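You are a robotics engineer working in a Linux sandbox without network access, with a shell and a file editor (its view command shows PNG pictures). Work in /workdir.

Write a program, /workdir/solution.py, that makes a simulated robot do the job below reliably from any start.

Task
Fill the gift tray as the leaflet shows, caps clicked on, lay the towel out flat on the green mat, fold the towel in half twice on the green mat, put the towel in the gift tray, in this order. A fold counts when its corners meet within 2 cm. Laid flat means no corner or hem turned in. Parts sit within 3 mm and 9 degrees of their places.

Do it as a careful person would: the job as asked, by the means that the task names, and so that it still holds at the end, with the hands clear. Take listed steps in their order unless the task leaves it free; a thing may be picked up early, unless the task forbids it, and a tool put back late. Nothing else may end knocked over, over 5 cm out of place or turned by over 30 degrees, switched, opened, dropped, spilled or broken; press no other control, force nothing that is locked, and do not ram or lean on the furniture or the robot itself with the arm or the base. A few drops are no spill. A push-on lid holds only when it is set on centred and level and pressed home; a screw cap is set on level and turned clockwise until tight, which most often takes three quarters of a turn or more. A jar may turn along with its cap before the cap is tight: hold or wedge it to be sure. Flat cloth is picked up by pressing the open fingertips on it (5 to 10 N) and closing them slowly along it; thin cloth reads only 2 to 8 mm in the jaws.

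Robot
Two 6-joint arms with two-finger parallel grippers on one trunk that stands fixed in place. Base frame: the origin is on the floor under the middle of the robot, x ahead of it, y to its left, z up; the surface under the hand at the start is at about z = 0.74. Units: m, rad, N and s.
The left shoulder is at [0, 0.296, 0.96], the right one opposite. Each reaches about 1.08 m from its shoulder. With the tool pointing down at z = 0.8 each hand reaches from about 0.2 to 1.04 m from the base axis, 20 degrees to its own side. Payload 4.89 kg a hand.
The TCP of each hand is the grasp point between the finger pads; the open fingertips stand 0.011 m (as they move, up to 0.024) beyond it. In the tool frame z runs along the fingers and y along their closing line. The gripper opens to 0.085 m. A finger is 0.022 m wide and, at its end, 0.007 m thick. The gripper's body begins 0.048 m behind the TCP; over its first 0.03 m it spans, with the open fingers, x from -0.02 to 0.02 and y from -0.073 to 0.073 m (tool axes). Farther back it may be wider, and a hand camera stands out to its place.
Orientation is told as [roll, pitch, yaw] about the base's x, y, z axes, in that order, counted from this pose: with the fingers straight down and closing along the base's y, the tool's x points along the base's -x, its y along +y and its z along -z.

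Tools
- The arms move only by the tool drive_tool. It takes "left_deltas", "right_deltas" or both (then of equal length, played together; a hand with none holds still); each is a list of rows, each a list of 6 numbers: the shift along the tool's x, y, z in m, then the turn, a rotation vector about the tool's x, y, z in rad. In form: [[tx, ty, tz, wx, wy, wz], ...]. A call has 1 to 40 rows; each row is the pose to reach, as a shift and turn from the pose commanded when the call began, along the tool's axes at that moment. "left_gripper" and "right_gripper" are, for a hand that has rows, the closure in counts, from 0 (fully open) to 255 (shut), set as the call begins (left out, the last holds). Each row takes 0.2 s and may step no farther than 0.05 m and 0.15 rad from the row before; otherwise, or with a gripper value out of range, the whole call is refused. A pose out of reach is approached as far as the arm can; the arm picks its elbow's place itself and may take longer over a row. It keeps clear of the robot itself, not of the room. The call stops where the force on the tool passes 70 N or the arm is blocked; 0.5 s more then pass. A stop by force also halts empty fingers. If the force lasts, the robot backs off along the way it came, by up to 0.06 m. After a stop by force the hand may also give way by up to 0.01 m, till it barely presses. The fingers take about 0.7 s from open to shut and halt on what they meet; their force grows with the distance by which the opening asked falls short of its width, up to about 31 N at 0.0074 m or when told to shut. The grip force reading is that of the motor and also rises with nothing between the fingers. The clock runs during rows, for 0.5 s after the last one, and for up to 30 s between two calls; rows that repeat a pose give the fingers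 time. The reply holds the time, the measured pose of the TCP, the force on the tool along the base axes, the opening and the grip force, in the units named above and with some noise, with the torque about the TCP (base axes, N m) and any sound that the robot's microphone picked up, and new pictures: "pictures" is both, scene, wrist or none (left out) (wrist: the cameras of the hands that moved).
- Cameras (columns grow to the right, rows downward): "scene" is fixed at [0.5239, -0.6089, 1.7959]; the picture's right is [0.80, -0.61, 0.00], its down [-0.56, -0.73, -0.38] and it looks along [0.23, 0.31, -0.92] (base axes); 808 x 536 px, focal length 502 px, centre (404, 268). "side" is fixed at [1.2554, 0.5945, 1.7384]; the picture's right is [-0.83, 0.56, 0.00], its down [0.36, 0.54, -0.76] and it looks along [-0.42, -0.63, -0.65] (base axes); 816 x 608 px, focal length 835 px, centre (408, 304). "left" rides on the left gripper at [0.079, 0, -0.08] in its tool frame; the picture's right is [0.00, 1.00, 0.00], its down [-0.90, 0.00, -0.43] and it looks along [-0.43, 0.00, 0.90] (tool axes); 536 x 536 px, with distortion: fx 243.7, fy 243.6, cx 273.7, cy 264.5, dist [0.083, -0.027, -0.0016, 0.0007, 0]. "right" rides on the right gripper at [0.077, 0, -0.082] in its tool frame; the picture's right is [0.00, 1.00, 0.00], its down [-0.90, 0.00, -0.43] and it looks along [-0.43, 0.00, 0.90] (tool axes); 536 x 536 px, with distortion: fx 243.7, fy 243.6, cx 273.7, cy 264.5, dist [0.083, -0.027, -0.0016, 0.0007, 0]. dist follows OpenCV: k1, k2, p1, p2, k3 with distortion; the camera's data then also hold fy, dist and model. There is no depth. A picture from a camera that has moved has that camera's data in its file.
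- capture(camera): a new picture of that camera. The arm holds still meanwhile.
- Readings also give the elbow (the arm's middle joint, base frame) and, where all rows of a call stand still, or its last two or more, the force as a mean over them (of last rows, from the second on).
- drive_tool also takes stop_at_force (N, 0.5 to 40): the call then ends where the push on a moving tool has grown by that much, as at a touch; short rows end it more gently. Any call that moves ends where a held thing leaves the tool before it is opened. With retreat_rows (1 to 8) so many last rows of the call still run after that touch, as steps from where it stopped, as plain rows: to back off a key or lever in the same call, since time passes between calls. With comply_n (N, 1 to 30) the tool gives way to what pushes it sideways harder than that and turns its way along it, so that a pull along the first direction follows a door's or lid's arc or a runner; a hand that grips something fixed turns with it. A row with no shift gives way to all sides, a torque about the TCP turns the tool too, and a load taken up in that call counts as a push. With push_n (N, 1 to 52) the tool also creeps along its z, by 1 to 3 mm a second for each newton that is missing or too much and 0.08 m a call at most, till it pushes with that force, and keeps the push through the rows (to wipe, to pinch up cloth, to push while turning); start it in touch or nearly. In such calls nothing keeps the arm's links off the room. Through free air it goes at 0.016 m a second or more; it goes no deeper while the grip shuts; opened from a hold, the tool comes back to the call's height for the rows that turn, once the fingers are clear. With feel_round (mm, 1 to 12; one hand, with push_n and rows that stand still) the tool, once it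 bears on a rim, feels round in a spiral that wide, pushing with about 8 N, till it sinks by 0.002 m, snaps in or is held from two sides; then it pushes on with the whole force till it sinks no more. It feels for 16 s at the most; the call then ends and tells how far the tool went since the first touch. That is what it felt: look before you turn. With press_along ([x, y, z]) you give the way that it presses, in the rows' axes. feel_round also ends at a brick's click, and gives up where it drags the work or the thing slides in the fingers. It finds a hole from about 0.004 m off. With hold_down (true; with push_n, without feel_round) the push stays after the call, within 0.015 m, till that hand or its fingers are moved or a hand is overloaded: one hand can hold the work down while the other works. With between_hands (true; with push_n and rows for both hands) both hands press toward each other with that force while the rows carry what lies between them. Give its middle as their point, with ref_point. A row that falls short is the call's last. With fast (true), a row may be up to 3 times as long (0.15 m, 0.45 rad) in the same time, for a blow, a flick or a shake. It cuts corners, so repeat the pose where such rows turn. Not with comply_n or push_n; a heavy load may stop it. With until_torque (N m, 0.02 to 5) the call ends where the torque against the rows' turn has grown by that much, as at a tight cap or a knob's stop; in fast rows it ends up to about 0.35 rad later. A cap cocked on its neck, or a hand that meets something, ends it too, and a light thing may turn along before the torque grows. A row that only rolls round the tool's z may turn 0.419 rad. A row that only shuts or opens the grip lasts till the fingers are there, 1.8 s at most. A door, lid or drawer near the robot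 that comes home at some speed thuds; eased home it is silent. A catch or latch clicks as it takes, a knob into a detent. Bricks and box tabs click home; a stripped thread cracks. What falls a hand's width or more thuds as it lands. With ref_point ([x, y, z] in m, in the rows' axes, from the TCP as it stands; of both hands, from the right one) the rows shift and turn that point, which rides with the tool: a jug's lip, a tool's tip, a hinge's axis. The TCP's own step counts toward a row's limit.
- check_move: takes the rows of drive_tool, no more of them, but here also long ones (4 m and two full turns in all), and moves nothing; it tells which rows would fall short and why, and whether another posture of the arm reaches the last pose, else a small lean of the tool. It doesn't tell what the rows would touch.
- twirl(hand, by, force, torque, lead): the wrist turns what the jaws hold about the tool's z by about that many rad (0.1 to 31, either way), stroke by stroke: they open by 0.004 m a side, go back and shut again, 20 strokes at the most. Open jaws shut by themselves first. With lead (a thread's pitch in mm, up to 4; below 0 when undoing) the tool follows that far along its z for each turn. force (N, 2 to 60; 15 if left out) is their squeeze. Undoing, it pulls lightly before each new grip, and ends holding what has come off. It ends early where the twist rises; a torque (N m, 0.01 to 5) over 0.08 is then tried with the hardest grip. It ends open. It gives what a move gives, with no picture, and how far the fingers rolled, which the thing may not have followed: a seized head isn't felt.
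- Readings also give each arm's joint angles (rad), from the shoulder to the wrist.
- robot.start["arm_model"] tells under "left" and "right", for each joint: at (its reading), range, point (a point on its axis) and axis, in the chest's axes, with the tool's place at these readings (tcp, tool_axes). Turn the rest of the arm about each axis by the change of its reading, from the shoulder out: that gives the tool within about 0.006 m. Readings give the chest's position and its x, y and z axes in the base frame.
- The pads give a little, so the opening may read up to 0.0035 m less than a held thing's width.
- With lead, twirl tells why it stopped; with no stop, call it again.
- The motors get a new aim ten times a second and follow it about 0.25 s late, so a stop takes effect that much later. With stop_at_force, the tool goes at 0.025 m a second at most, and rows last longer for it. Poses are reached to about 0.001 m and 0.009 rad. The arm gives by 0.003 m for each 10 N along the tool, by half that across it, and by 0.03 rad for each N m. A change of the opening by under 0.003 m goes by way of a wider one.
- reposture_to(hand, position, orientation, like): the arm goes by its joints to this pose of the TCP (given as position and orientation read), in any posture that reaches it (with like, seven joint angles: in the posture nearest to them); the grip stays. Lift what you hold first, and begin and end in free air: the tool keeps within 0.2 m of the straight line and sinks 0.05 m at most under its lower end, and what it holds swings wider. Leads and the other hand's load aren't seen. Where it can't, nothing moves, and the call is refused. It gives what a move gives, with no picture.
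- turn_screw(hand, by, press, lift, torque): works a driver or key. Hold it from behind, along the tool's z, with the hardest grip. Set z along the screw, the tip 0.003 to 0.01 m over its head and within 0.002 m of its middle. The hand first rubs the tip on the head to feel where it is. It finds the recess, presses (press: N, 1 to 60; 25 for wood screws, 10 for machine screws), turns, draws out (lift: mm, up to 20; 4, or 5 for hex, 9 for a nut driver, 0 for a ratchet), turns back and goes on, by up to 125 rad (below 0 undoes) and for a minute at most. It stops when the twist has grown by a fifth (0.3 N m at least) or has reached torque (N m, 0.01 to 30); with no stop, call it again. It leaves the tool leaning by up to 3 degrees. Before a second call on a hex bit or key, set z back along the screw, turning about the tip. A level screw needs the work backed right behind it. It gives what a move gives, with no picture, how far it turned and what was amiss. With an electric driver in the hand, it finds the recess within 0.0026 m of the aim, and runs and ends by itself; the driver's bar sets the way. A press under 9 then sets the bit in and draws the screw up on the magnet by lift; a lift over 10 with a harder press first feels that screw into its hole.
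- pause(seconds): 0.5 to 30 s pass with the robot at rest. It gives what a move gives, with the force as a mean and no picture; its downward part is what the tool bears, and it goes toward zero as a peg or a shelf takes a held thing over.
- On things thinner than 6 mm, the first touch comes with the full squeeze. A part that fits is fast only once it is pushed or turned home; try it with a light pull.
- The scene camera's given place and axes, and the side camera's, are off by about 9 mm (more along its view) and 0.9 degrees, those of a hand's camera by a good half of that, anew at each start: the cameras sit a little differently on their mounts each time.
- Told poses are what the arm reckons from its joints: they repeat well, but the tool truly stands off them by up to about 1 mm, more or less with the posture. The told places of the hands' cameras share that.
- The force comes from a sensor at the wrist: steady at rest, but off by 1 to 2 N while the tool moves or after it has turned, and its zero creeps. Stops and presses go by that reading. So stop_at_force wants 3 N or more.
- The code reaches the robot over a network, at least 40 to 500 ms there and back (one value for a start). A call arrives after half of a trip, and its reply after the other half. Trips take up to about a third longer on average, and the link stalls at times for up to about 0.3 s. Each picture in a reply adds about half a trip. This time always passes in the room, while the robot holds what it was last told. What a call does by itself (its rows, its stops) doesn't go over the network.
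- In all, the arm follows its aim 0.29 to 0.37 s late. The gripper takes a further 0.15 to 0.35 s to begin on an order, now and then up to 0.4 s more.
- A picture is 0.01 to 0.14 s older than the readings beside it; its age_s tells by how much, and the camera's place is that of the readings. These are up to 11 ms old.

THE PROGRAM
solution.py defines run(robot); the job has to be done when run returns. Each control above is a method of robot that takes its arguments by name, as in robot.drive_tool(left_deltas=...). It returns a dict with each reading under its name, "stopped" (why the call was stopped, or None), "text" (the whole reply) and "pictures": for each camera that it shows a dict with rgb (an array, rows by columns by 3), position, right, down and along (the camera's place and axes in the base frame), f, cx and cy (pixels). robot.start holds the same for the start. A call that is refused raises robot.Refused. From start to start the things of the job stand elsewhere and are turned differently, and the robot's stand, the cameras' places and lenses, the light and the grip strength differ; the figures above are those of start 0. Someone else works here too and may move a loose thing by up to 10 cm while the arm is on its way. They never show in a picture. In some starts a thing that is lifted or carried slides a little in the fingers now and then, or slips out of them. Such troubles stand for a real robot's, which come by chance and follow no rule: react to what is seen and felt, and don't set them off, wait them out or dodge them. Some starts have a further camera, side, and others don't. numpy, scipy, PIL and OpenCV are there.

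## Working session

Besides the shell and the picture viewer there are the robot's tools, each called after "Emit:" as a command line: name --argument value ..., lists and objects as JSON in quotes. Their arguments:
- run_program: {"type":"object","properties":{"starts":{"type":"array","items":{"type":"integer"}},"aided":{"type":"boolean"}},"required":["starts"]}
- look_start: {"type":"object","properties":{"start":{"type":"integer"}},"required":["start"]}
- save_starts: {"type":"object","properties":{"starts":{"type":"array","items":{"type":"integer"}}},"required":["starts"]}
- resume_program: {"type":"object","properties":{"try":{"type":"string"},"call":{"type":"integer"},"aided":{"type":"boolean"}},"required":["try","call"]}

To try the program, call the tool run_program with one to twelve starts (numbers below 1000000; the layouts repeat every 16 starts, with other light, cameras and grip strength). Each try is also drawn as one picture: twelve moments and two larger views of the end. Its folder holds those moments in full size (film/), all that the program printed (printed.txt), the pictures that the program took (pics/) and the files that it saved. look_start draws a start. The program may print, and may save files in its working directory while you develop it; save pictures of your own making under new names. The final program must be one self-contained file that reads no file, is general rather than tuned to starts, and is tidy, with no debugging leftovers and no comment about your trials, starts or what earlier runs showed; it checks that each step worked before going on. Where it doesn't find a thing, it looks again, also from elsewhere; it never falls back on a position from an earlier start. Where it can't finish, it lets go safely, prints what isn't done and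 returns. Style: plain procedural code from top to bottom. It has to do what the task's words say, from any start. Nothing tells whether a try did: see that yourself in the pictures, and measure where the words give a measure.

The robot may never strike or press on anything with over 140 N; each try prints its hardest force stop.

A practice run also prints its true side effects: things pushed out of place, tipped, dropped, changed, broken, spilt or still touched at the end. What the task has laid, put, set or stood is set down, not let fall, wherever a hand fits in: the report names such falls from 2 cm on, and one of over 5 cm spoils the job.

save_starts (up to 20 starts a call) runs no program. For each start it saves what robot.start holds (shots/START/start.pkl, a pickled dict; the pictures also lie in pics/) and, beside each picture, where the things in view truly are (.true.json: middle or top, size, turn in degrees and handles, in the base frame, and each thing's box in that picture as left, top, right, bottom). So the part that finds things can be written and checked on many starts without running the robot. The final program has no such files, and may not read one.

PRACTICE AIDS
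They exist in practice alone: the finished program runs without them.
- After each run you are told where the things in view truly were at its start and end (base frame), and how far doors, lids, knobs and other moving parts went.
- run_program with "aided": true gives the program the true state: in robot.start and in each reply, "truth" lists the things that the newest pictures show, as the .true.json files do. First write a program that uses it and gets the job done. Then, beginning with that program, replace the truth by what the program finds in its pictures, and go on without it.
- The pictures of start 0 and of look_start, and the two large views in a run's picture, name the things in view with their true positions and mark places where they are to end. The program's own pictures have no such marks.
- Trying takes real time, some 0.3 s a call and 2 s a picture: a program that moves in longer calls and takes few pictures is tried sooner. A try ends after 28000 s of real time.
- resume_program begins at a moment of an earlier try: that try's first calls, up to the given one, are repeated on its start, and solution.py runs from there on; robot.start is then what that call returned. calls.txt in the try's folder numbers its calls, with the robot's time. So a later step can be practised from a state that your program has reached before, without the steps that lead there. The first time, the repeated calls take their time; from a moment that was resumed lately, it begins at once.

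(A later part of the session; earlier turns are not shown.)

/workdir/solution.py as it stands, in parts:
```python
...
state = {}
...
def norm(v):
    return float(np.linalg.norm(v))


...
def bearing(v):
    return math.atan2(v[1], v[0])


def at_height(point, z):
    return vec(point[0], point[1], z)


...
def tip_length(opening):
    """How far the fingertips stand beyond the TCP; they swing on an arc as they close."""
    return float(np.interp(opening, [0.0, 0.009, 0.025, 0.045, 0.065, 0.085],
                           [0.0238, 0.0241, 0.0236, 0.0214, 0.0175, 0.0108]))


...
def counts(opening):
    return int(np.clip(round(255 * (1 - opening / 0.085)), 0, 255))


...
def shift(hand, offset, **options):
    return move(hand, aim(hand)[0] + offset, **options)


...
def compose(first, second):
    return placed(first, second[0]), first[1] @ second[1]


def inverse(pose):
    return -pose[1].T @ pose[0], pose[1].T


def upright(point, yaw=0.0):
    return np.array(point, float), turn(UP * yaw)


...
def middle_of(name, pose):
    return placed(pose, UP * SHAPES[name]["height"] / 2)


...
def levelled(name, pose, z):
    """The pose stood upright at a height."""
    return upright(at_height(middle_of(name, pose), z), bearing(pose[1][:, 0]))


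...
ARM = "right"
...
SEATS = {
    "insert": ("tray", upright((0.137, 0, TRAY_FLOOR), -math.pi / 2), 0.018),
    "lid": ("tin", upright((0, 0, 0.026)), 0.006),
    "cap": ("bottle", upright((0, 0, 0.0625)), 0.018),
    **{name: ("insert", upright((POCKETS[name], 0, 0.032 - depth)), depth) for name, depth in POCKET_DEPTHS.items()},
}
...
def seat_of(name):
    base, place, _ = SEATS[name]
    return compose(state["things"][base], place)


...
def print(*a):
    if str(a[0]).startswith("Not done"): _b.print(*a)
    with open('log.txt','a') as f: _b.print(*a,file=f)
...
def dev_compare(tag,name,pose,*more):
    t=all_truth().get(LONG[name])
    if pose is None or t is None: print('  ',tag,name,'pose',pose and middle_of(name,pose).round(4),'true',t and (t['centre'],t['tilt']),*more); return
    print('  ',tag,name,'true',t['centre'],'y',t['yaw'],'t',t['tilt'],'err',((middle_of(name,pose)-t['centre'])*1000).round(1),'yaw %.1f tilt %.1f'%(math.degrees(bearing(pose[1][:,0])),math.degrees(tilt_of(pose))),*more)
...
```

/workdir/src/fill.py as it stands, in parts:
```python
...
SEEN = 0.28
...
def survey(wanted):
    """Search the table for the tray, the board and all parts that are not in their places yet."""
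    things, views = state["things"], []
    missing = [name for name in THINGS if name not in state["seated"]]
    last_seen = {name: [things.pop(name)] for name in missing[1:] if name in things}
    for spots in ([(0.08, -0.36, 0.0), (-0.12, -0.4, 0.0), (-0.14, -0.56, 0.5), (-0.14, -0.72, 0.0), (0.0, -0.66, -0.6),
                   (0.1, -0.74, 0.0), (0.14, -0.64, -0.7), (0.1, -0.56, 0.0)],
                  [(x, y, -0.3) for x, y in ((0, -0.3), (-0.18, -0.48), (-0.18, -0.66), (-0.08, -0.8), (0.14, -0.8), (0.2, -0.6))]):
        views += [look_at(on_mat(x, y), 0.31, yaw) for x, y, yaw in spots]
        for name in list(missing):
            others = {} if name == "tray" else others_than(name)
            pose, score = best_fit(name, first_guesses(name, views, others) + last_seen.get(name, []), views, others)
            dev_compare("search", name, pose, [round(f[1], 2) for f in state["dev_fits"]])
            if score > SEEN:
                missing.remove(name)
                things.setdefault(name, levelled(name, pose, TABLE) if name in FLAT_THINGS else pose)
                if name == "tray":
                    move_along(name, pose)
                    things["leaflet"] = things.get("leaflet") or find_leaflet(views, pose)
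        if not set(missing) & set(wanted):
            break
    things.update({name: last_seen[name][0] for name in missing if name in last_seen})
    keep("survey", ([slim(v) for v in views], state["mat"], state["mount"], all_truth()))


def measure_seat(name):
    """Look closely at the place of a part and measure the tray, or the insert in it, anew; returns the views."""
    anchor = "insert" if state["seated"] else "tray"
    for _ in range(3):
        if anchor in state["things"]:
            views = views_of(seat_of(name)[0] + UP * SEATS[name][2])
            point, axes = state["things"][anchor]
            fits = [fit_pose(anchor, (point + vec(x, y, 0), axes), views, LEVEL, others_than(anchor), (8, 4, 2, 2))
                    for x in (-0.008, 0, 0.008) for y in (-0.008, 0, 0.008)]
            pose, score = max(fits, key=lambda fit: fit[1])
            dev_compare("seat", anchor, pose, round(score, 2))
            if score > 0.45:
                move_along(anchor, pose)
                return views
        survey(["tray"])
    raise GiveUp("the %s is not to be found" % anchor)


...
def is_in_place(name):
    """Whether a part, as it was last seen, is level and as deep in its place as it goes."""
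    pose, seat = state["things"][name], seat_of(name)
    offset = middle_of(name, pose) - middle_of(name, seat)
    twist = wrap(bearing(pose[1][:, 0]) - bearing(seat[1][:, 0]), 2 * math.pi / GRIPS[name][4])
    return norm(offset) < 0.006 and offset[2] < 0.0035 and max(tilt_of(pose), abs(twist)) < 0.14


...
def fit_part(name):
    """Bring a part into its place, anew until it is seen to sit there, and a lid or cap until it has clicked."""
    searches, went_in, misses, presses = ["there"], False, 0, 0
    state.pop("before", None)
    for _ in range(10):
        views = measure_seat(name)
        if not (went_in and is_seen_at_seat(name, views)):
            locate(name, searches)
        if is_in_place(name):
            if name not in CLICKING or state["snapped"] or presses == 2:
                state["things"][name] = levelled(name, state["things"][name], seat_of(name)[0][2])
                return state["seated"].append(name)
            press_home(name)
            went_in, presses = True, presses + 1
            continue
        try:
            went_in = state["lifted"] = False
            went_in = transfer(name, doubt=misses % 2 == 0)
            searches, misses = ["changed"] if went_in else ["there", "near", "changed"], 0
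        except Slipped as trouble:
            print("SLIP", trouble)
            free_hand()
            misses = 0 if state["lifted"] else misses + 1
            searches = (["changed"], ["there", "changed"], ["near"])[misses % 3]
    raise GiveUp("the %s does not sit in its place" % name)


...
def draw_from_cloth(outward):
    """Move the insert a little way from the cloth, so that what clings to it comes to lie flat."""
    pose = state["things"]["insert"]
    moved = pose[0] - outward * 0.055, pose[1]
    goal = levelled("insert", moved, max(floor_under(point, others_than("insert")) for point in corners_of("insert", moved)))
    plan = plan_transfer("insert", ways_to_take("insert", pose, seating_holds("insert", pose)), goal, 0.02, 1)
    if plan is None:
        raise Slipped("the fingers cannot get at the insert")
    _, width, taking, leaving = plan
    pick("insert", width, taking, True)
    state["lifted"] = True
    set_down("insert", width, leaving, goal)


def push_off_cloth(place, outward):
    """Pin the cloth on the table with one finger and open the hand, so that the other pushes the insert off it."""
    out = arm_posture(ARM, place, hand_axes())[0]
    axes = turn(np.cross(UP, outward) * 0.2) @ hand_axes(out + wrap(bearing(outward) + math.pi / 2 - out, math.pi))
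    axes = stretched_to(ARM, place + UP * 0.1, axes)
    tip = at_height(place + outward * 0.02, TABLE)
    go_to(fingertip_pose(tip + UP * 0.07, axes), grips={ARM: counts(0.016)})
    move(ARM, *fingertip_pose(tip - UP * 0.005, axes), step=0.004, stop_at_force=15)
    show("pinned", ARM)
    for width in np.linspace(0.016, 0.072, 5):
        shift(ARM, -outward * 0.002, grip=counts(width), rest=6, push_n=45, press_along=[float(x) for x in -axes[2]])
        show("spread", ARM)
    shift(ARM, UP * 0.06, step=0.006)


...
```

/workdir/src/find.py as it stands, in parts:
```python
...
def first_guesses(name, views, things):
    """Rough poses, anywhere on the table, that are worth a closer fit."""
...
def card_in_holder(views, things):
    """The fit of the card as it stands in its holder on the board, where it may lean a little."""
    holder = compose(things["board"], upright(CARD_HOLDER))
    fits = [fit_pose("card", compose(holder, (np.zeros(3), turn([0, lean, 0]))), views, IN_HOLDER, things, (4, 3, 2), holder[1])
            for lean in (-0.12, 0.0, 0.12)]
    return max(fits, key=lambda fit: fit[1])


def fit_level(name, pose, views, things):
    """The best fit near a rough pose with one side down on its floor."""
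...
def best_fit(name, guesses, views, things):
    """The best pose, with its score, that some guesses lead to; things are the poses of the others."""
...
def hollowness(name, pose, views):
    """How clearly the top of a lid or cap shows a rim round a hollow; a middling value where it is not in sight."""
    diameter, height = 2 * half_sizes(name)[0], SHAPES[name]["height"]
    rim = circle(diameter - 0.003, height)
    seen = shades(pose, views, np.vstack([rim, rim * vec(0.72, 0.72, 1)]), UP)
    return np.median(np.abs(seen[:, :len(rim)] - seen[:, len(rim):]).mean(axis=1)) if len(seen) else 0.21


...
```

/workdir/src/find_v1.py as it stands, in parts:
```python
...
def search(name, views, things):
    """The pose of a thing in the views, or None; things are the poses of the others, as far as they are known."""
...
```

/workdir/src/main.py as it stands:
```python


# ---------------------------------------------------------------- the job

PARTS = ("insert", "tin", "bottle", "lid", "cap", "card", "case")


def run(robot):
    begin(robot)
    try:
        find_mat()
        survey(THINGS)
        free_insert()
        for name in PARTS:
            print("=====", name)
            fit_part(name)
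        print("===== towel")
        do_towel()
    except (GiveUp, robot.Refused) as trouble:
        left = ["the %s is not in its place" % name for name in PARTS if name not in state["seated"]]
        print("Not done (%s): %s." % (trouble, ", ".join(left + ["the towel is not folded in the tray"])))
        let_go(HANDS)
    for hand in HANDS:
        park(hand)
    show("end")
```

```bash
cd /workdir && sed -n 1,330p src/towel.py
```

```text
# ---------------------------------------------------------------- seeing the towel

TOWEL_SIZE = np.array([0.275, 0.41])
CLOTH_TOP = TABLE + 0.003
STRIP_SIZE = np.array([0.139, 0.425])
FOLDED_SIZE = np.array([0.147, 0.207])
LAYER = 0.006
PINCH_INSET = 0.035
PINCH_WIDTH = 0.065
SINGLE_LAYER = 0.0082
ATTEMPTS = 7
ROUNDS = 3


def other(hand):
    return "right" if hand == "left" else "left"


def towel_outline(view, z):
    """The towel's outline seen from above, one point every millimetre, or None."""
    grid = plan_grid(on_mat(0, -0.03), 0.28, 0.48, z, 0.001)
    red, blue = colour_ratios(view["rgb"], 0.8)
    purple = sample(np.where(free_pixels(view) > 0, blue + 0.3 * red, -1).astype(np.float32), project(view, grid))
    patch = largest_patch(cv2.morphologyEx(np.uint8(purple > 0.12), cv2.MORPH_OPEN, np.ones((3, 3))))
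    if patch.sum() < 5000:
        return None
    border = max(cv2.findContours(np.uint8(patch), cv2.RETR_EXTERNAL, cv2.CHAIN_APPROX_NONE)[0], key=len)[:, 0]
    points = ndimage.gaussian_filter1d(grid[border[:, 1], border[:, 0]], 1.0, axis=0, mode="wrap")
    if area(points) < 0:
        points = points[::-1]
    length = np.r_[0, np.cumsum(np.linalg.norm(np.diff(points, axis=0), axis=1))]
    return np.column_stack([np.interp(np.arange(0, length[-1], 0.001), length, points[:, k]) for k in range(3)])


def area(points):
    following = np.roll(points, -1, axis=0)
    return float(np.sum(points[:, 0] * following[:, 1] - points[:, 1] * following[:, 0]) / 2)


def outline_tips(points, view):
    """The pointed places of an outline, the likeliest corners of the towel first."""
    shade = shade_of(view)
    inside = np.stack(np.meshgrid(*[np.linspace(0.006, 0.036, 10)] * 2), axis=-1)
    ahead, behind = np.roll(points, -25, axis=0) - points, np.roll(points, 25, axis=0) - points
    angles = np.arctan2(np.cross(ahead, behind)[:, 2], np.sum(ahead * behind, axis=1)) % (2 * math.pi)
    tips = []
    for i in np.flatnonzero((angles == ndimage.minimum_filter1d(angles, 41, mode="wrap")) & (angles < 2.4)):
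        legs, bend = [], 0.0
        for way in (1, -1):
            leg = points[(i + way * np.arange(5, 36)) % len(points)]
            legs.append(unit(leg[-1] - leg[0]))
            bend += np.abs(np.cross(leg - leg[0], legs[-1])[:, 2]).max()
        angle = math.acos(np.clip(legs[0] @ legs[1], -1, 1))
        creases = sample(shade, project(view, points[i] + inside @ legs)).std()
        tips.append({"point": points[i], "legs": legs, "inward": bearing(legs[0] + legs[1]), "angle": angle,
                     "doubt": abs(angle - math.pi / 2) + 100 * bend + 3 * creases})
    return sorted(tips, key=lambda tip: tip["doubt"])


def see_towel(hand, target, distance=0.42, layers=1):
    """Outline and tips of the towel, and the view from above that shows them; looks again where it finds none."""
    for place, height in ((target, distance), (on_mat(0, 0), 0.48), (on_mat(-0.03, -0.25), 0.45)):
        view = look_from(hand, *viewpoint(hand, place, height, 0.0), grip=0)
        points = towel_outline(view, target[2] + layers * LAYER / 2)
        keep("towel", (view, dev_towel(), state["mat"][0], points))
        if points is not None:
            return points, outline_tips(points, view), view
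    raise GiveUp("the towel is nowhere to be seen")


def dents(points):
    """How far each point of an outline lies inside of its convex hull."""
    planes = spatial.ConvexHull(points[:, :2]).equations
    return -(points[:, :2] @ planes[:, :2].T + planes[:, 2]).max(axis=1)


def left_flap_on_top(points, view):
    """For a towel doubled along its diagonal: the edge of the upper flap runs on beyond the notch between the flaps."""
    notch = np.argmax(dents(points) * (points[:, 0] < on_mat(0.03, 0)[0]))
    length, side = np.meshgrid(np.linspace(0.015, 0.09, 26), np.linspace(-0.005, 0.005, 11))
    shade, strength = shade_of(view), []
    for way in (-1, 1):
        along = bearing(points[notch] - points[(notch + 35 * way) % len(points)])
        strips = [placed(upright(points[notch], along + angle), np.dstack([length, side, 0 * side]))
                  for angle in np.linspace(-0.2, 0.2, 17)]
        profiles = np.array([sample(shade, project(view, strip)).mean(axis=1) for strip in strips])
        strength.append(np.abs(profiles[:, 2:] - profiles[:, :-2]).max())
    return strength[0] > strength[1]


def find_table_edge(hand, rim, outward):
    """A point on the table's edge, sought outward from a point on the rim of the mat."""
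    view = look_from(hand, *viewpoint(hand, rim + outward * 0.08, 0.33, 0.0), grip=0)
    steps = np.arange(0.005, 0.22, 0.0005)
    grid = np.array([rim + np.cross(UP, outward) * side + np.outer(steps, outward) for side in np.arange(-0.06, 0.06, 0.005)])
    profile = np.median(sample(shade_of(view), project(view, grid)), axis=0)
    jumps = np.abs(profile[4:] - profile[:-4])
    return rim + outward * steps[2:-2][np.argmax(np.minimum(jumps, 0.25) + 0.01 * jumps - 0.5 * steps[2:-2])]


def fitted_rectangle(points):
    """Corners of the smallest rectangle round an outline: far left, near left, near right, far right."""
    middle, sides, angle = cv2.minAreaRect(points[:, :2].astype(np.float32))
    corners = rectangle(vec(*middle, CLOTH_TOP), sides[0] / 2, sides[1] / 2, math.radians(angle))
    return np.roll(corners, -np.argmax((corners - corners.mean(axis=0)) @ heading(state["mat"][1] + math.pi / 4)), axis=0)


def side_lengths(points):
    corners = fitted_rectangle(points)
    return np.sort([norm(corners[0] - corners[1]), norm(corners[1] - corners[2])])


def is_neat(points, size):
    """Whether the outline is a rectangle of this size; layers that miss each other make it larger or ragged."""
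    sides = side_lengths(points)
    print("   neat?", sides.round(4), round(area(points) / sides.prod(), 3))
    return np.abs(sides - size).max() < 0.011 and area(points) > 0.915 * sides.prod()


def rolled_corners(points):
    """The corners, as numbered by fitted_rectangle, beside which the hems are drawn in."""
    depth = dents(points)
    return [k for k, corner in enumerate(fitted_rectangle(points))
            if depth[np.linalg.norm(points - corner, axis=1) < 0.07].max(initial=0) > 0.009]


def lies_flat(points):
    sides = side_lengths(points)
    gaps = [np.linalg.norm(points - corner, axis=1).min() for corner in fitted_rectangle(points)]
    print("   flat?", sides.round(4), np.round(gaps, 4), round(area(points) / TOWEL_SIZE.prod(), 3))
    return (max(gaps) < 0.014 and (sides > TOWEL_SIZE - 0.003).all() and area(points) > 0.985 * TOWEL_SIZE.prod()
            and not rolled_corners(points))


# ---------------------------------------------------------------- handling cloth

def pinch_axes(hand, point, inward, later=()):
    """Tool axes for a pinch whose ridge runs along inward, such that the wrist can follow the later directions."""
    options = []
    for flip in (0.0, math.pi):
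        arm = arm_posture(hand, point, hand_axes())[0]
        roll = wrap(inward + flip - arm)
        if any(abs(roll + wrap(angle - inward)) > 2.85 for angle in later):
            continue
        for lean in np.arange(-0.6, 0.41, 0.05):
            axes = hand_axes(inward + flip, lean)
            if all(in_reach(hand, *fingertip_pose(at_height(point, z), axes)) for z in (TABLE, TABLE + 0.06)):
                options.append((abs(lean) + 0.05 * flip + 0.02 * abs(roll), flip, axes))
    return min(options, key=lambda option: option[0])[1:] if options else None


def pinch(hand, point, inward, later=(), width=PINCH_WIDTH, force=7):
    """Press the open fingertips on the cloth and close them; the hand stays down on the table."""
    found = pinch_axes(hand, point, inward, later)
    if found is None:
        raise Slipped("out of reach")
    state["flip"][hand], axes = found
    travel({hand: [fingertip_pose(point + UP * z, axes, width) for z in (0.072, 0.015)]}, grips={hand: counts(width)})
    move(hand, *fingertip_pose(at_height(point, TABLE - 0.005), axes, width), step=0.004, stop_at_force=5)
    set_grip(hand, 255, rows=4, push_n=force)
    show("pinched", hand)
    shift(hand, UP * 0.004)


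def holding(hand, tip, inward, tilt=0.0):
    """The pose in which a hand holds its pinch at tip with the ridge along inward; tilt points the fingers ahead."""
    axes = turn([0.0, -tilt, 0.0]) @ hand_axes(inward + state["flip"][hand])
    return fingertip_pose(tip, stretched_to(hand, tip - axes[:, 2] * 0.024, axes))


def carry_cloth(paths, step=0.025, rest=0):
    """Move pinches through waypoints (tip, inward) and make sure that the cloth has come along."""
    reply = travel({hand: [holding(hand, *goal) for goal in path] for hand, path in paths.items()}, step=step, rest=rest)
    show("carried"); dev_towel()
    if reply["stopped"] or min(opening(hand) for hand in paths) < 0.0015:
        raise Slipped("the towel left the fingers")


def let_go(hands, width=0.05):
    drive({hand: [aim(hand)] * 4 for hand in hands}, {hand: counts(width) for hand in hands})
    clear = {hand: aim(hand)[0] - aim(hand)[1][:, 2] * 0.07 for hand in hands}
    travel({hand: [(clear[hand], stretched_to(hand, clear[hand], aim(hand)[1]))] for hand in hands}, step=0.02)


def fingertip(hand):
    point, axes = aim(hand)
    return point + axes[:, 2] * tip_length(0.0)


def both_hands(path, half, inward, **options):
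    """Carry two pinches side by side through places (x on the mat, height)."""
    carry_cloth({hand: [(on_mat(x, side * half, TABLE + z), inward[hand]) for x, z in path]
                 for hand, side in zip(HANDS, (1, -1))}, **options)


def facing(way):
    """The directions of the two ridges when the cloth trails the hands, or hangs between them (way 0)."""
    return {hand: state["mat"][1] + math.atan2(-side, -way) for hand, side in zip(HANDS, (1, -1))}


def pinch_corner(hand, tip, later=()):
    pinch(hand, tip["point"] + heading(tip["inward"]) * PINCH_INSET, tip["inward"], later)


def lift_corner(hand, tip, later=()):
    pinch_corner(hand, tip, later)
    carry_cloth({hand: [(at_height(fingertip(hand), TABLE + 0.04), tip["inward"])]}, step=0.01)


def pull_taut(x, inward):
    """Hang the towel from both hands and draw them apart till it is taut; returns half of the span that is not."""
    half = min(norm(fingertip("left") - fingertip("right")) / 2 - 0.005, 0.15)
    both_hands([(x, 0.31)], half, inward, rest=3)
    reply = travel({hand: [holding(hand, on_mat(x, side * 0.21, TABLE + 0.31), inward[hand])]
                    for hand, side in zip(HANDS, (1, -1))}, step=0.005, stop_at_force=3)
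    half = norm(fingertip("left") - fingertip("right")) / 2
    show("taut %.3f" % (2 * half)); dev_towel()
    if not reply["stopped"]:
        raise Slipped("the towel does not come taut")
    return half - 0.009


def draw_toward_robot():
    """Stretch the edge that the hands hold and draw the towel out by it."""
    half = pull_taut(0.0, facing(-1))
    if half < 0.14:
        raise Slipped("the hands do not hold a long edge")
    both_hands([(0.15, 0.29)], half, facing(-1), rest=4)
    both_hands([(0.1, 0.23), (-0.1, 0.06), (-0.17, 0.03), (-0.2, 0.012)], half, facing(-1))
    let_go(HANDS)


def put_down():
    """Lay whatever hangs from the hands on the mat, and let go."""
    holders = [hand for hand in HANDS if 0.0015 < opening(hand) < 0.02 and fingertip(hand)[2] > TABLE + 0.06]
    let_go([hand for hand in HANDS if hand not in holders[:1]])
    for hand in holders[:1]:
        park(other(hand))
        side, axes = (1 if hand == "left" else -1), aim(hand)[1]
        points = [on_mat(-0.02, -0.08 * side, TABLE + 0.47), on_mat(-0.02, 0.17 * side, TABLE + 0.06)]
        travel({hand: [(point, stretched_to(hand, point, axes)) for point in points]}, step=0.025)
        let_go([hand])


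def drag_out(tip):
    """Hang the towel from the left hand and draw it over the mat, so that its lowest corner trails flat."""
    back = state["mat"][1] - math.pi / 2
    carry_cloth({"left": [(at_height(fingertip("left"), TABLE + 0.04), tip["inward"])]}, step=0.01)
    carry_cloth({"left": [(on_mat(-0.05, 0.0, TABLE + 0.36), tip["inward"]), (on_mat(-0.05, 0.0, TABLE + 0.5), tip["inward"]),
                          (on_mat(-0.05, -0.02, TABLE + 0.5), back), (on_mat(-0.05, -0.18, TABLE + 0.5), back)]}, step=0.035, rest=4)
    end = on_mat(-0.04, 0.32, TABLE + 0.03)
    carry_cloth({"left": [(on_mat(-0.04, -0.13, TABLE + 0.44), back), (on_mat(-0.04, 0.12, TABLE + 0.25), back), (end, back)]})
    trailing = max(see_towel("right", on_mat(-0.02, -0.03), 0.36)[1], key=lambda t: norm(t["point"] - end))
    return trailing, norm(trailing["point"] - end)


def take_diagonal(tips):
    """Find a corner with the left hand and drag the towel out by it; returns the opposite corner and its distance."""
    for _ in range(4):
        park("right")
        tips = [t for t in tips if pinch_axes("left", t["point"] + heading(t["inward"]) * PINCH_INSET, t["inward"])][:3]
        if not tips:
            break
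        for tip in tips:
            pinch_corner("left", tip)
            if 0.0015 < opening("left") < SINGLE_LAYER or tip is tips[-1]:
                break
            let_go(["left"])
        corner, length = drag_out(tip)
        print("   trailing", corner["point"].round(3), round(length, 3), round(corner["angle"], 2), round(corner["doubt"], 2))
        if length > norm(TOWEL_SIZE) - PINCH_INSET - 0.03:
            return corner, length
        let_go(["left"])
        tips = [corner]
    raise Slipped("no corner was caught")


def open_out(tips):
    """Lay the towel doubled along a diagonal, which bares the other two corners, and take it by a long edge."""
    for _ in range(2):
        corner, length = take_diagonal(tips)
        lift_corner("right", corner, later=[facing(0)["right"]])
        half = min(length - PINCH_INSET + 0.015, 0.43) / 2
        both_hands([(-0.1, 0.27), (-0.27, 0.27)], half, facing(0), rest=3)
        both_hands([(-0.27, 0.13), (-0.17, 0.07), (0.02, 0.045), (0.11, 0.012)], half, facing(0))
        let_go(["left"])
        points, tips, view = see_towel("left", on_mat(-0.03, 0.05), 0.32)
        left, right = (min(tips, key=lambda t: norm(t["point"] - on_mat(-0.075, y))) for y in (0.1, -0.1))
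        print("   W", left_flap_on_top(points, view), (left["point"] - on_mat(0, 0)).round(3), round(left["doubt"], 2))
        if left_flap_on_top(points, view) and norm(left["point"] - on_mat(-0.075, 0.1)) < 0.06:
            lift_corner("left", left, later=[facing(-1)["left"]])
            return draw_toward_robot()
        let_go(["right"])
        tips = [right]
    raise Slipped("no long edge came free")


def corner_tips(tips):
    """Far left, near left, near right and far right tip."""
    return [max(tips, key=lambda t: t["point"] @ heading(state["mat"][1] + angle)) for angle in np.radians([45, 135, 225, 315])]


def towel_corners(tips):
    return [tip["point"] for tip in corner_tips(tips)]


def press_on(hand, point, axes, width):
    """Set the open fingertips on the cloth."""
    travel({hand: [fingertip_pose(at_height(point, TABLE + z), axes, width) for z in (0.085, 0.035)]}, grips={hand: counts(width)})
    move(hand, *fingertip_pose(at_height(point, TABLE - 0.005), axes, width), step=0.004, stop_at_force=4)


def slide(moves, width, yaw=0.0):
    """Press on the cloth and slide it; moves gives each hand the place where it begins and where it ends."""
    paths = {}
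    for hand, (start, end) in moves.items():
        axes = next(axes for axes in (hand_axes(state["mat"][1] + yaw, lean) for lean in np.arange(0.0, 0.9, 0.05))
                    if all(in_reach(hand, *fingertip_pose(at_height(p, TABLE + 0.05), axes)) for p in (start, end)))
        press_on(hand, start, axes, width)
        paths[hand] = [(aim(hand)[0] + at_height(end - start, 0), axes)]
    travel(paths, step=0.01, push_n=5)
    show("slid")
    let_go(moves, width)


def slide_onto_mat(tips):
    """Slide the towel by its two far corners to the middle of the mat, which draws it smooth."""
    corners = towel_corners(tips)
```

```bash
cd /workdir && sed -n 330,560p src/towel.py
```

```text
    corners = towel_corners(tips)
    along = unit(corners[0] - corners[3])
    half = norm(corners[0] - corners[3]) / 2 - 0.028
    slide({hand: (corner - along * side * 0.032 + np.cross(UP, along) * 0.02, on_mat(0.105, side * half))
           for hand, corner, side in (("left", corners[0], 1), ("right", corners[3], -1))}, 0.035)


def spread_corner(points, k):
    """Press on both sides of a corner that is rolled up and open the fingers, which draws it flat."""
    hand, corners = HANDS[k // 2], fitted_rectangle(points)
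    inward = unit(unit(corners[k - 1] - corners[k]) + unit(corners[k - 3] - corners[k]))
    point = corners[k] + inward * 0.058
    found = pinch_axes(hand, point, bearing(inward))
    if found:
        park(other(hand))
        press_on(hand, point, found[1], 0.028)
        set_grip(hand, counts(0.028), rows=3, push_n=10)
        set_grip(hand, counts(0.065), rows=6, push_n=8)
        show("spread", hand)
        let_go([hand], 0.065)


def lay_flat():
    """Open the towel out on the mat, anew until it lies flat; returns its tips."""
    again = False
    for attempt in range(ATTEMPTS):
        park("left")
        points, tips, view = see_towel("right", on_mat(0, 0))
        for _ in range(2):
            if area(points) > 0.95 * TOWEL_SIZE.prod() and rolled_corners(points):
                spread_corner(points, rolled_corners(points)[0])
                park("left")
                points, tips, view = see_towel("right", on_mat(0, 0))
        if lies_flat(points):
            return tips
        try:
            left, right = corner_tips(tips)[1:3]
            again = not again and area(points) > 0.7 * TOWEL_SIZE.prod() and norm(left["point"] - right["point"]) > 0.4
            print("ATTEMPT", attempt, "again" if again else "open")
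            if again:
                for hand, tip in (("right", right), ("left", left)):
                    lift_corner(hand, tip, later=[facing(-1)[hand]])
                draw_toward_robot()
            else:
                open_out(tips)
            park("left")
            points, tips, view = see_towel("right", on_mat(-0.05, 0))
            if area(points) > 0.6 * TOWEL_SIZE.prod():
                slide_onto_mat(tips)
        except Slipped as trouble:
            print("SLIP", trouble)
            put_down()
    raise GiveUp("the towel does not lie flat")


# ---------------------------------------------------------------- folding, with the cloth held flat between the fingers

OVERHANG = 0.027
SHEAR = 0.005
LEAD = 0.003
EDGE_GAP = 0.004


def flat_grip(hand, tip, way, lean):
    """The pose of a hand whose fingers lie above and below the cloth; lean turns them from straight down toward way."""
    axes = turn(np.cross(way, UP) * lean) @ hand_axes(bearing(way) + (math.pi / 2 if hand == "left" else -math.pi / 2))
    return fingertip_pose(tip, stretched_to(hand, tip - axes[:, 2] * 0.024, axes, 0.01))


def flattest_lean(hand, tip, way):
    """How near to level the wrist lets the fingers come behind this place at the table's edge."""
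    return next(lean for lean in np.arange(1.3, 0.0, -0.025)
                if wrist_bend(hand, *flat_grip(hand, tip - way * 0.033 - UP * 0.008, way, lean)) < 4.74)


def grip_overhang(places, way, layers):
    """Slip a finger under cloth that stands out over the table's edge, scoop it up and close; returns tips and leans."""
    width = 0.05 + layers * LAYER
    leans = {hand: flattest_lean(hand, place, way) for hand, place in places.items()}

    def tip(hand, x, z):
        ahead, up = math.sin(leans[hand]), math.cos(leans[hand])
        closing = (way * up + UP * ahead) * width / 2 + (way * ahead - UP * up) * (tip_length(0.0) - tip_length(width))
        return at_height(places[hand], TABLE + z) + way * x + closing

    def through(path):
        return {hand: [flat_grip(hand, tip(hand, x, z), way, leans[hand]) for x, z in path] for hand in places}

    low = -0.034 + 0.002 * layers
    travel(through([(-0.045, 0.13), (-0.045, low)]), grips={hand: counts(width) for hand in places})
    show("before %s" % leans)
    travel(through([(-EDGE_GAP, low), (-EDGE_GAP, 0.003)]), step=0.005, stop_at_force=5)
    show("scooped"); dev_towel()
    drive({hand: [aim(hand)] * 5 for hand in places}, {hand: 255 for hand in places})
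    show("gripped"); dev_towel()
    if min(opening(hand) for hand in places) < 0.0018 * layers:
        raise Slipped("the towel is not in the fingers")
    return {hand: fingertip(hand) for hand in places}, leans


def fold_over(corners, edge, way, layers):
    """Fold the cloth that stands out over an edge; corners gives each hand the point that it takes and where that is to go."""
    depths = {hand: (edge - corner) @ way for hand, (corner, _) in corners.items()}
    tips, leans = grip_overhang({hand: corners[hand][0] + way * depths[hand] for hand in corners}, way, layers)
    ends = {hand: at_height(corners[hand][1] - way * depths[hand], TABLE + 1.5 * layers * LAYER + 0.012) for hand in corners}

    def arch(hand, share):
        leg = ends[hand] - tips[hand]
        return flat_grip(hand, tips[hand] + leg * share + UP * 0.455 * norm(leg) * math.sin(math.pi * share), way,
                         np.interp(share, [0.0, 0.55, 1.0], [leans[hand], 0.0, -0.4]))

    reply = travel({hand: [arch(hand, share) for share in np.linspace(0.1, 1.0, 10)] for hand in tips}, step=0.015, rest=2)
    show("folded")
    if reply["stopped"] or min(opening(hand) for hand in tips) < 0.0015:
        raise Slipped("the towel left the fingers")
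    drive({hand: [aim(hand)] * 4 for hand in tips}, {hand: counts(0.03) for hand in tips})
    travel({hand: [flat_grip(hand, ends[hand] + way * x + UP * z, way, -0.4) for x, z in ((0.03, 0.006), (0.05, 0.02), (0.05, 0.08))]
            for hand in tips}, step=0.012)
    park("left")


def fold_lengthwise(tips, edge):
    """Draw the near hem over the table's near edge and lay it on the far hem; returns the tips of the strip."""
    way, along = heading(state["mat"][1]), heading(state["mat"][1] + math.pi / 2)
    moves = {}
    for hand, corner, side in zip(HANDS, towel_corners(tips)[1:3], (1, -1)):
        start = corner + way * (OVERHANG + 0.022) - along * side * 0.035
        moves[hand] = start, start + way * ((edge - corner) @ way - OVERHANG) + along * side * 0.002
    slide(moves, 0.035)
    park("left")
    _, tips, view = see_towel("right", on_mat(-0.11, 0))
    far_left, near_left, near_right, far_right = towel_corners(tips)
    near_left, near_right = on_plane(view, project(view, [near_left, near_right]), TABLE - 0.007)
    fold_over({"left": (near_left - along * 0.025, far_left - along * (0.025 + SHEAR / 2)),
               "right": (near_right + along * 0.025, far_right + along * (0.025 - SHEAR / 2))}, edge, way, 1)
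    points, tips, _ = see_towel("right", on_mat(-0.03, 0), layers=2)
    show("FOLD1")
    if not is_neat(points, STRIP_SIZE):
        raise Slipped("the corners of the first fold do not meet")
    return tips


def fold_across(tips, edge):
    """Draw the left end of the strip over the table's left edge and lay it on the right end; returns the outline."""
    way = heading(state["mat"][1] - math.pi / 2)
    end = np.mean(towel_corners(tips)[:2], axis=0)
    start = end + way * (OVERHANG + 0.03)
    park("right")
    slide({"left": (start, start + way * ((edge - end) @ way - OVERHANG - SHEAR))}, 0.08, -math.pi / 2)
    far_left, near_left, near_right, far_right = towel_corners(see_towel("left", on_mat(-0.03, 0.2), layers=2)[1])
    fold_over({"left": (far_left + unit(near_left - far_left) * 0.05,
                        far_right + unit(near_right - far_right) * 0.05 + way * LEAD)}, edge, way, 2)
    points = see_towel("right", on_mat(-0.03, 0.1), 0.33, layers=4)[0]
    show("FOLD2")
    if not is_neat(points, FOLDED_SIZE):
        raise Slipped("the corners of the second fold do not meet")
    return points


def turn_to_table_edge(points, edge):
    """Press on the folded towel and turn it so that its open end stands out over the table's near edge."""
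    corners = fitted_rectangle(points)
    length, way = norm(corners[3] - corners[0]), heading(state["mat"][1])
    press_on("right", corners.mean(axis=0), hand_axes(bearing(corners[3] - corners[0]) + math.pi / 2), 0.085)
    end = at_height(edge + way * (length / 2 - OVERHANG - SHEAR), aim("right")[0][2])
    turned = hand_axes(state["mat"][1] - math.pi / 2)
    travel({"right": [(end + way * 0.06, turned), (end, turned)]}, step=0.008, turn_step=0.08, push_n=6, rest=2)
    show("turned", "right")
    shift("right", UP * 0.06, step=0.02)
    return see_towel("right", edge + way * 0.06, 0.33, layers=4)[0]


def put_in_tray(points, edge, goal):
    """Take the folded towel by its open end and lay it in the tray; level fingers keep its layers from shifting."""
    corners = fitted_rectangle(turn_to_table_edge(points, edge))
    show("EDGE")
    way, along = heading(state["mat"][1]), heading(state["mat"][1] + math.pi / 2)
    end = (corners[1] + corners[2]) / 2 - along * 0.018
    depth = (edge - end) @ way
    tip = grip_overhang({"right": end + way * depth}, way, 4)[0]["right"]
    hanging = norm(corners[0] - corners[1]) - depth + EDGE_GAP

    def through(origin, path):
        return {"right": [flat_grip("right", origin + way * x + UP * z, way, 1.2) for x, z in path]}

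    travel(through(tip, [(0.01, 0.03), (0.05, 0.12), (0.12, 0.23)]), step=0.02)
    show("lifted", "right"); dev_towel()
    if opening("right") < 0.007:
        raise Slipped("a layer fell out of the fingers")
    middle = goal - along * 0.018
    reply = travel(through(middle, [(0.065, hanging + 0.06)]), step=0.02, rest=5)
    if reply["stopped"] or opening("right") < 0.007:
        raise Slipped("the towel left the fingers")
    travel(through(middle, [(0.07, hanging - 0.01), (0.04, hanging - 0.05), (-0.03, 0.085), (-0.07, 0.058)]), step=0.012, rest=2)
    show("laid", "right"); dev_towel()
    set_grip("right", counts(0.03), rows=4)
    travel(through(middle, [(-0.11, 0.062), (-0.11, 0.12)]), step=0.012)
    points = see_towel("right", goal, 0.36, layers=4)[0]
    show("TRAY")
    if not is_neat(points, FOLDED_SIZE + vec(0, 0.002)) or np.abs(fitted_rectangle(points).mean(axis=0) - goal)[:2].max() > 0.025:
        raise Slipped("the towel does not lie folded in the tray")


def fetch_to_mat():
    """Bring the towel back from where the left hand cannot take it."""
    park("left")
    points = see_towel("right", on_mat(-0.03, -0.15), 0.48)[0]
    if (points.mean(axis=0) - on_mat(0, 0))[1] < -0.17:
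        pinch("right", at_height(points.mean(axis=0), TABLE + 0.04), state["mat"][1] + math.pi / 2)
        carry_cloth({"right": [(at_height(fingertip("right"), TABLE + 0.45), state["mat"][1] + math.pi / 2)]})
        put_down()


def do_towel():
    """Lay flat, fold twice and put in the tray, anew from the beginning when a step fails."""
    goal = placed(state["things"]["tray"], (-0.032, 0, TRAY_FLOOR))
    near = find_table_edge("right", on_mat(-MAT_SIZE[0] / 2, -0.02), -heading(state["mat"][1]))
    left = find_table_edge("left", on_mat(0, MAT_SIZE[1] / 2), heading(state["mat"][1] + math.pi / 2))
    print("edges", near - on_mat(0, 0), left - on_mat(0, 0))
    for attempt in range(ROUNDS):
        try:
            if attempt:
                put_down()
                fetch_to_mat()
            tips = lay_flat()
            show("FLAT")
            return put_in_tray(fold_across(fold_lengthwise(tips, near), left), near, goal)
        except Slipped as trouble:
            print("REFOLD", trouble)
    put_down()
    raise GiveUp("the towel does not lie neatly folded in the tray")
```

```bash
cd /workdir && grep -h "search card\|fallen card" runs/05[0-5]_start*/log.txt runs/04[5-9]_start*/log.txt | python -c "
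import sys,re,ast
a=[];b=[]
for l in sys.stdin:
    m=re.search(r'true (\[.*?\]).* (\[[^\[]*\])\s*$',l)
    if not m: continue
    t=ast.literal_eval(m.group(1)); s=ast.literal_eval(m.group(2))
    if len(s)==4: (a if abs(t[2]-0.777)<0.0015 and t[0]<0.76 else b).append(s[3])
print(sorted(a)); print(sorted(b))"
python - <<'EOF'
import re
p='/workdir/src/fill.py'; s=open(p).read()
def rep(a,b):
    global s
    assert s.count(a)==1,a
    s=s.replace(a,b)
rep('''            pose, score = best_fit(name, first_guesses(name, views, others) + last_seen.get(name, []), views, others)
''','''            pose, score = best_fit(name, last_seen.get(name, []), views, others)
            if name in wanted or score <= SEEN:
                pose, score = best_fit(name, first_guesses(name, views, others) + last_seen.get(name, []), views, others)
''')
rep('''            pose, score = max(fits, key=lambda fit: fit[1])
            dev_compare("seat", anchor''','''            pose, score = max(fits, key=lambda fit: fit[1] - 12 * norm(fit[0][0] - point))
            dev_compare("seat", anchor''')
rep('''    return norm(offset) < 0.006 and offset[2]''','''    return norm(offset) < (0.015 if name == "insert" else 0.006) and offset[2]''')
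rep('''                state["things"][name] = levelled(name, state["things"][name], seat_of(name)[0][2])
''','''                state["things"][name] = levelled(name, state["things"][name], seat_of(name)[0][2])
                state["things"]["tray"] = compose(state["things"]["insert"], inverse(SEATS["insert"][1]))
''')
rep('''outward * 0.055''','''outward * 0.058''')
rep('''    for width in np.linspace(0.016, 0.072, 5):
        shift(ARM, -outward * 0.002, grip=counts(width), rest=6, push_n=45, press_along=[float(x) for x in -axes[2]])
''','''    widths = np.linspace(0.016, 0.072, 5)
    for last, width in zip(np.r_[widths[0], widths], widths):
        creep = axes[:, 1] * np.sign(axes[:, 1] @ outward) * (last - width) / 2 + axes[:, 2] * (tip_length(last) - tip_length(width))
        shift(ARM, creep, grip=counts(width), rest=6, push_n=45, press_along=[float(x) for x in -axes[2]])
''')
open(p,'w').write(s)
p='/workdir/src/find.py'; s=open(p).read()
rep('''    return max(fits, key=lambda fit: fit[1])


def fit_level''','''    pose, score = max(fits, key=lambda fit: fit[1])
    return upright(at_height(middle_of("card", pose), holder[0][2]), bearing(holder[1][:, 0])), score


def fit_level''')
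rep('''    """The fit of the card as it stands in its holder on the board, where it may lean a little."""''','''    """The fit of the card in its holder on the board; it may lean there, but is to be drawn out upright."""''')
rep("if len(seen) else 0.21","if len(seen) else 0.18")
open(p,'w').write(s)
p='/workdir/src/main.py'; s=open(p).read()
rep('"card", "case")','"case", "card")')
open(p,'w').write(s)
EOF
diff <(sed -n '/def push_off_cloth/,/^def free_insert/p' runs/054_start11/solution.py) <(sed -n '/def push_off_cloth/,/^def free_insert/p' src/fill.py); grep -n "top \|cloth \|pinned\|spread" runs/054_start11/log.txt runs/054_start27/log.txt | cut -c1-200; sed -n 1,60p src/camera.py
```

```text
[0.0, 0.0, 0.0, 0.0, 0.0, 0.0, 0.0, 0.26, 0.42, 0.47, 0.48, 0.48, 0.49, 0.49, 0.5, 0.5, 0.5, 0.52, 0.54, 0.55, 0.55, 0.56, 0.57, 0.57, 0.57, 0.57, 0.58, 0.58, 0.58, 0.59, 0.6, 0.61, 0.61, 0.61, 0.62, 0.63, 0.63, 0.63, 0.64, 0.64, 0.66, 0.66, 0.67, 0.67, 0.67, 0.68, 0.68, 0.68, 0.68, 0.68, 0.68, 0.69, 0.7, 0.71, 0.71, 0.71, 0.72, 0.72, 0.74, 0.74, 0.74, 0.75]
[0.0, 0.0, 0.0, 0.0, 0.0, 0.12, 0.13, 0.13, 0.14, 0.14, 0.16, 0.17, 0.25, 0.25, 0.26, 0.27, 0.27, 0.28, 0.28, 0.29, 0.29, 0.3, 0.3, 0.31, 0.32, 0.33, 0.35, 0.36, 0.37, 0.38, 0.38, 0.38, 0.4, 0.41, 0.41, 0.44, 0.49]
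6d5
<     widths = np.linspace(0.016, 0.072, 5)
8,9c7,8
<     go_to(fingertip_pose(tip + UP * 0.07, axes, widths[0]), grips={ARM: counts(widths[0])})
<     move(ARM, *fingertip_pose(tip - UP * 0.005, axes, widths[0]), step=0.004, stop_at_force=15)
---
>     go_to(fingertip_pose(tip + UP * 0.07, axes), grips={ARM: counts(0.016)})
>     move(ARM, *fingertip_pose(tip - UP * 0.005, axes), step=0.004, stop_at_force=15)
10a10
>     widths = np.linspace(0.016, 0.072, 5)
runs/054_start11/log.txt:12:   cloth 0.48
runs/054_start11/log.txt:13:   top [0.98, -0.915, 0.769]
runs/054_start11/log.txt:22:   cloth 0.4
runs/054_start11/log.txt:23:   top [0.971, -0.89, 0.767]
runs/054_start11/log.txt:24:[pinned] t=109.5 real=286 stop=stopped in row 19 (right hand): the force on the tool changed by as much as was asked; the | r [0.921, -0.7847, 0.7696] o=0.016 F=[-0.4, 0.3,
runs/054_start11/log.txt:25:[spread] t=111.7 real=333 stop= | r [0.9217, -0.7872, 0.7671] o=0.0176 F=[-2.2, -2.8, 43.4]  
runs/054_start11/log.txt:26:[spread] t=114.7 real=403 stop= | r [0.9213, -0.7775, 0.7615] o=0.0348 F=[-1.8, 2.8, 37.3]  
runs/054_start11/log.txt:27:[spread] t=116.7 real=448 stop= | r [0.9202, -0.7726, 0.7594] o=0.0464 F=[2.1, -2.9, 35.3]  
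runs/054_start11/log.txt:28:[spread] t=118.8 real=516 stop= | r [0.9181, -0.7682, 0.7565] o=0.0604 F=[-1.3, -9.7, 35.6]  
runs/054_start11/log.txt:29:[spread] t=120.9 real=573 stop= | r [0.9176, -0.7581, 0.7523] o=0.0752 F=[-3.0, -3.8, 34.7]  
runs/054_start11/log.txt:33:   cloth 0.0
runs/054_start11/log.txt:34:   cloth 0.0
runs/054_start11/log.txt:35:   top [0.962, -0.873, 0.764]
runs/054_start27/log.txt:12:   cloth 0.43
runs/054_start27/log.txt:13:   top [0.98, -0.915, 0.769]
runs/054_start27/log.txt:22:   cloth 0.41
runs/054_start27/log.txt:23:   top [0.972, -0.891, 0.767]
runs/054_start27/log.txt:24:[pinned] t=111.2 real=275 stop=stopped in row 19 (right hand): the force on the tool changed by as much as was asked; the | r [0.9237, -0.7842, 0.7697] o=0.0165 F=[0.3, 0.1
runs/054_start27/log.txt:25:[spread] t=113.3 real=321 stop= | r [0.9248, -0.7857, 0.7667] o=0.0185 F=[-4.0, 0.3, 44.0]  
runs/054_start27/log.txt:26:[spread] t=115.4 real=369 stop= | r [0.9242, -0.7795, 0.7636] o=0.0345 F=[1.5, -4.1, 44.6]  
runs/054_start27/log.txt:27:[spread] t=117.5 real=418 stop= | r [0.9228, -0.7742, 0.7574] o=0.054 F=[2.3, -9.3, 44.8]  
runs/054_start27/log.txt:28:[spread] t=119.7 real=480 stop= | r [0.9213, -0.7689, 0.7492] o=0.08 F=[5.5, -13.3, 42.7]  
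runs/054_start27/log.txt:29:[spread] t=121.8 real=549 stop= | r [0.9205, -0.7616, 0.7463] o=0.086 F=[3.0, -12.0, 45.3]  
runs/054_start27/log.txt:33:   cloth 0.0
runs/054_start27/log.txt:34:   cloth 0.0
runs/054_start27/log.txt:35:   top [0.963, -0.87, 0.764]


# ---------------------------------------------------------------- cameras

def make_view(picture, hand=None):
    """A picture with its camera; a hand camera is corrected by the measured error of its mount."""
    axes = np.column_stack([picture["right"], picture["down"], picture["along"]]).astype(float)
    u, _, vt = np.linalg.svd(axes)
    view = {"rgb": np.asarray(picture["rgb"]), "hand": hand,
            "told": (np.array(picture["position"], float), u @ vt),
            "focal": vec(picture["f"], picture.get("fy", picture["f"])), "centre": vec(picture["cx"], picture["cy"]),
            "dist": np.array(picture.get("dist", np.zeros(5)), float)}
    if hand:
        view["tool"], view["opening"] = measured(hand), opening(hand)
    return mounted(view, state.get("mount", {}).get(hand, np.zeros(6)))


def mounted(view, error):
    place, axes = view["told"]
    return dict(view, place=place + axes @ error[:3], axes=axes @ turn(error[3:6]))


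def project(view, points):
    local = (np.asarray(points, float) - view["place"]) @ view["axes"]
    depth = np.maximum(local[..., 2], 1e-3)
    x, y = np.clip(local[..., 0] / depth, -1.6, 1.6), np.clip(local[..., 1] / depth, -1.6, 1.6)
    k1, k2, p1, p2, k3 = view["dist"]
    r2 = x * x + y * y
    capped = np.minimum(r2, 2.6)
    radial = 1 + capped * (k1 + capped * (k2 + capped * k3))
    bent = np.stack([x * radial + 2 * p1 * x * y + p2 * (r2 + 2 * x * x),
                     y * radial + p1 * (r2 + 2 * y * y) + 2 * p2 * x * y], axis=-1)
    return bent * view["focal"] + view["centre"]


def rays(view, pixels):
    matrix = np.array([[view["focal"][0], 0, view["centre"][0]], [0, view["focal"][1], view["centre"][1]], [0, 0, 1]])
    flat = cv2.undistortPointsIter(np.asarray(pixels, float).reshape(-1, 1, 2), matrix, view["dist"], None, None,
                                   (cv2.TERM_CRITERIA_COUNT, 20, 0)).reshape(-1, 2)
    directions = np.column_stack([flat, np.ones(len(flat))]) @ view["axes"].T
    return directions / np.linalg.norm(directions, axis=1, keepdims=True)


def on_plane(view, pixels, z):
    directions = rays(view, pixels)
    return view["place"] + directions * ((z - view["place"][2]) / directions[:, 2])[:, None]


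def sample(image, pixels):
    """Bilinear lookup of a two-dimensional array of pixel places."""
    pixels = pixels.astype(np.float32)
    return cv2.remap(image, pixels[..., 0], pixels[..., 1], cv2.INTER_LINEAR, borderMode=cv2.BORDER_CONSTANT)


def plan_grid(middle, half_x, half_y, z, cell):
    """Points of a level grid; rows run along x and columns along y."""
    x, y = np.meshgrid(np.arange(-half_x, half_x, cell), np.arange(-half_y, half_y, cell), indexing="ij")
    return np.stack([x + middle[0], y + middle[1], np.full_like(x, z)], axis=-1)
```

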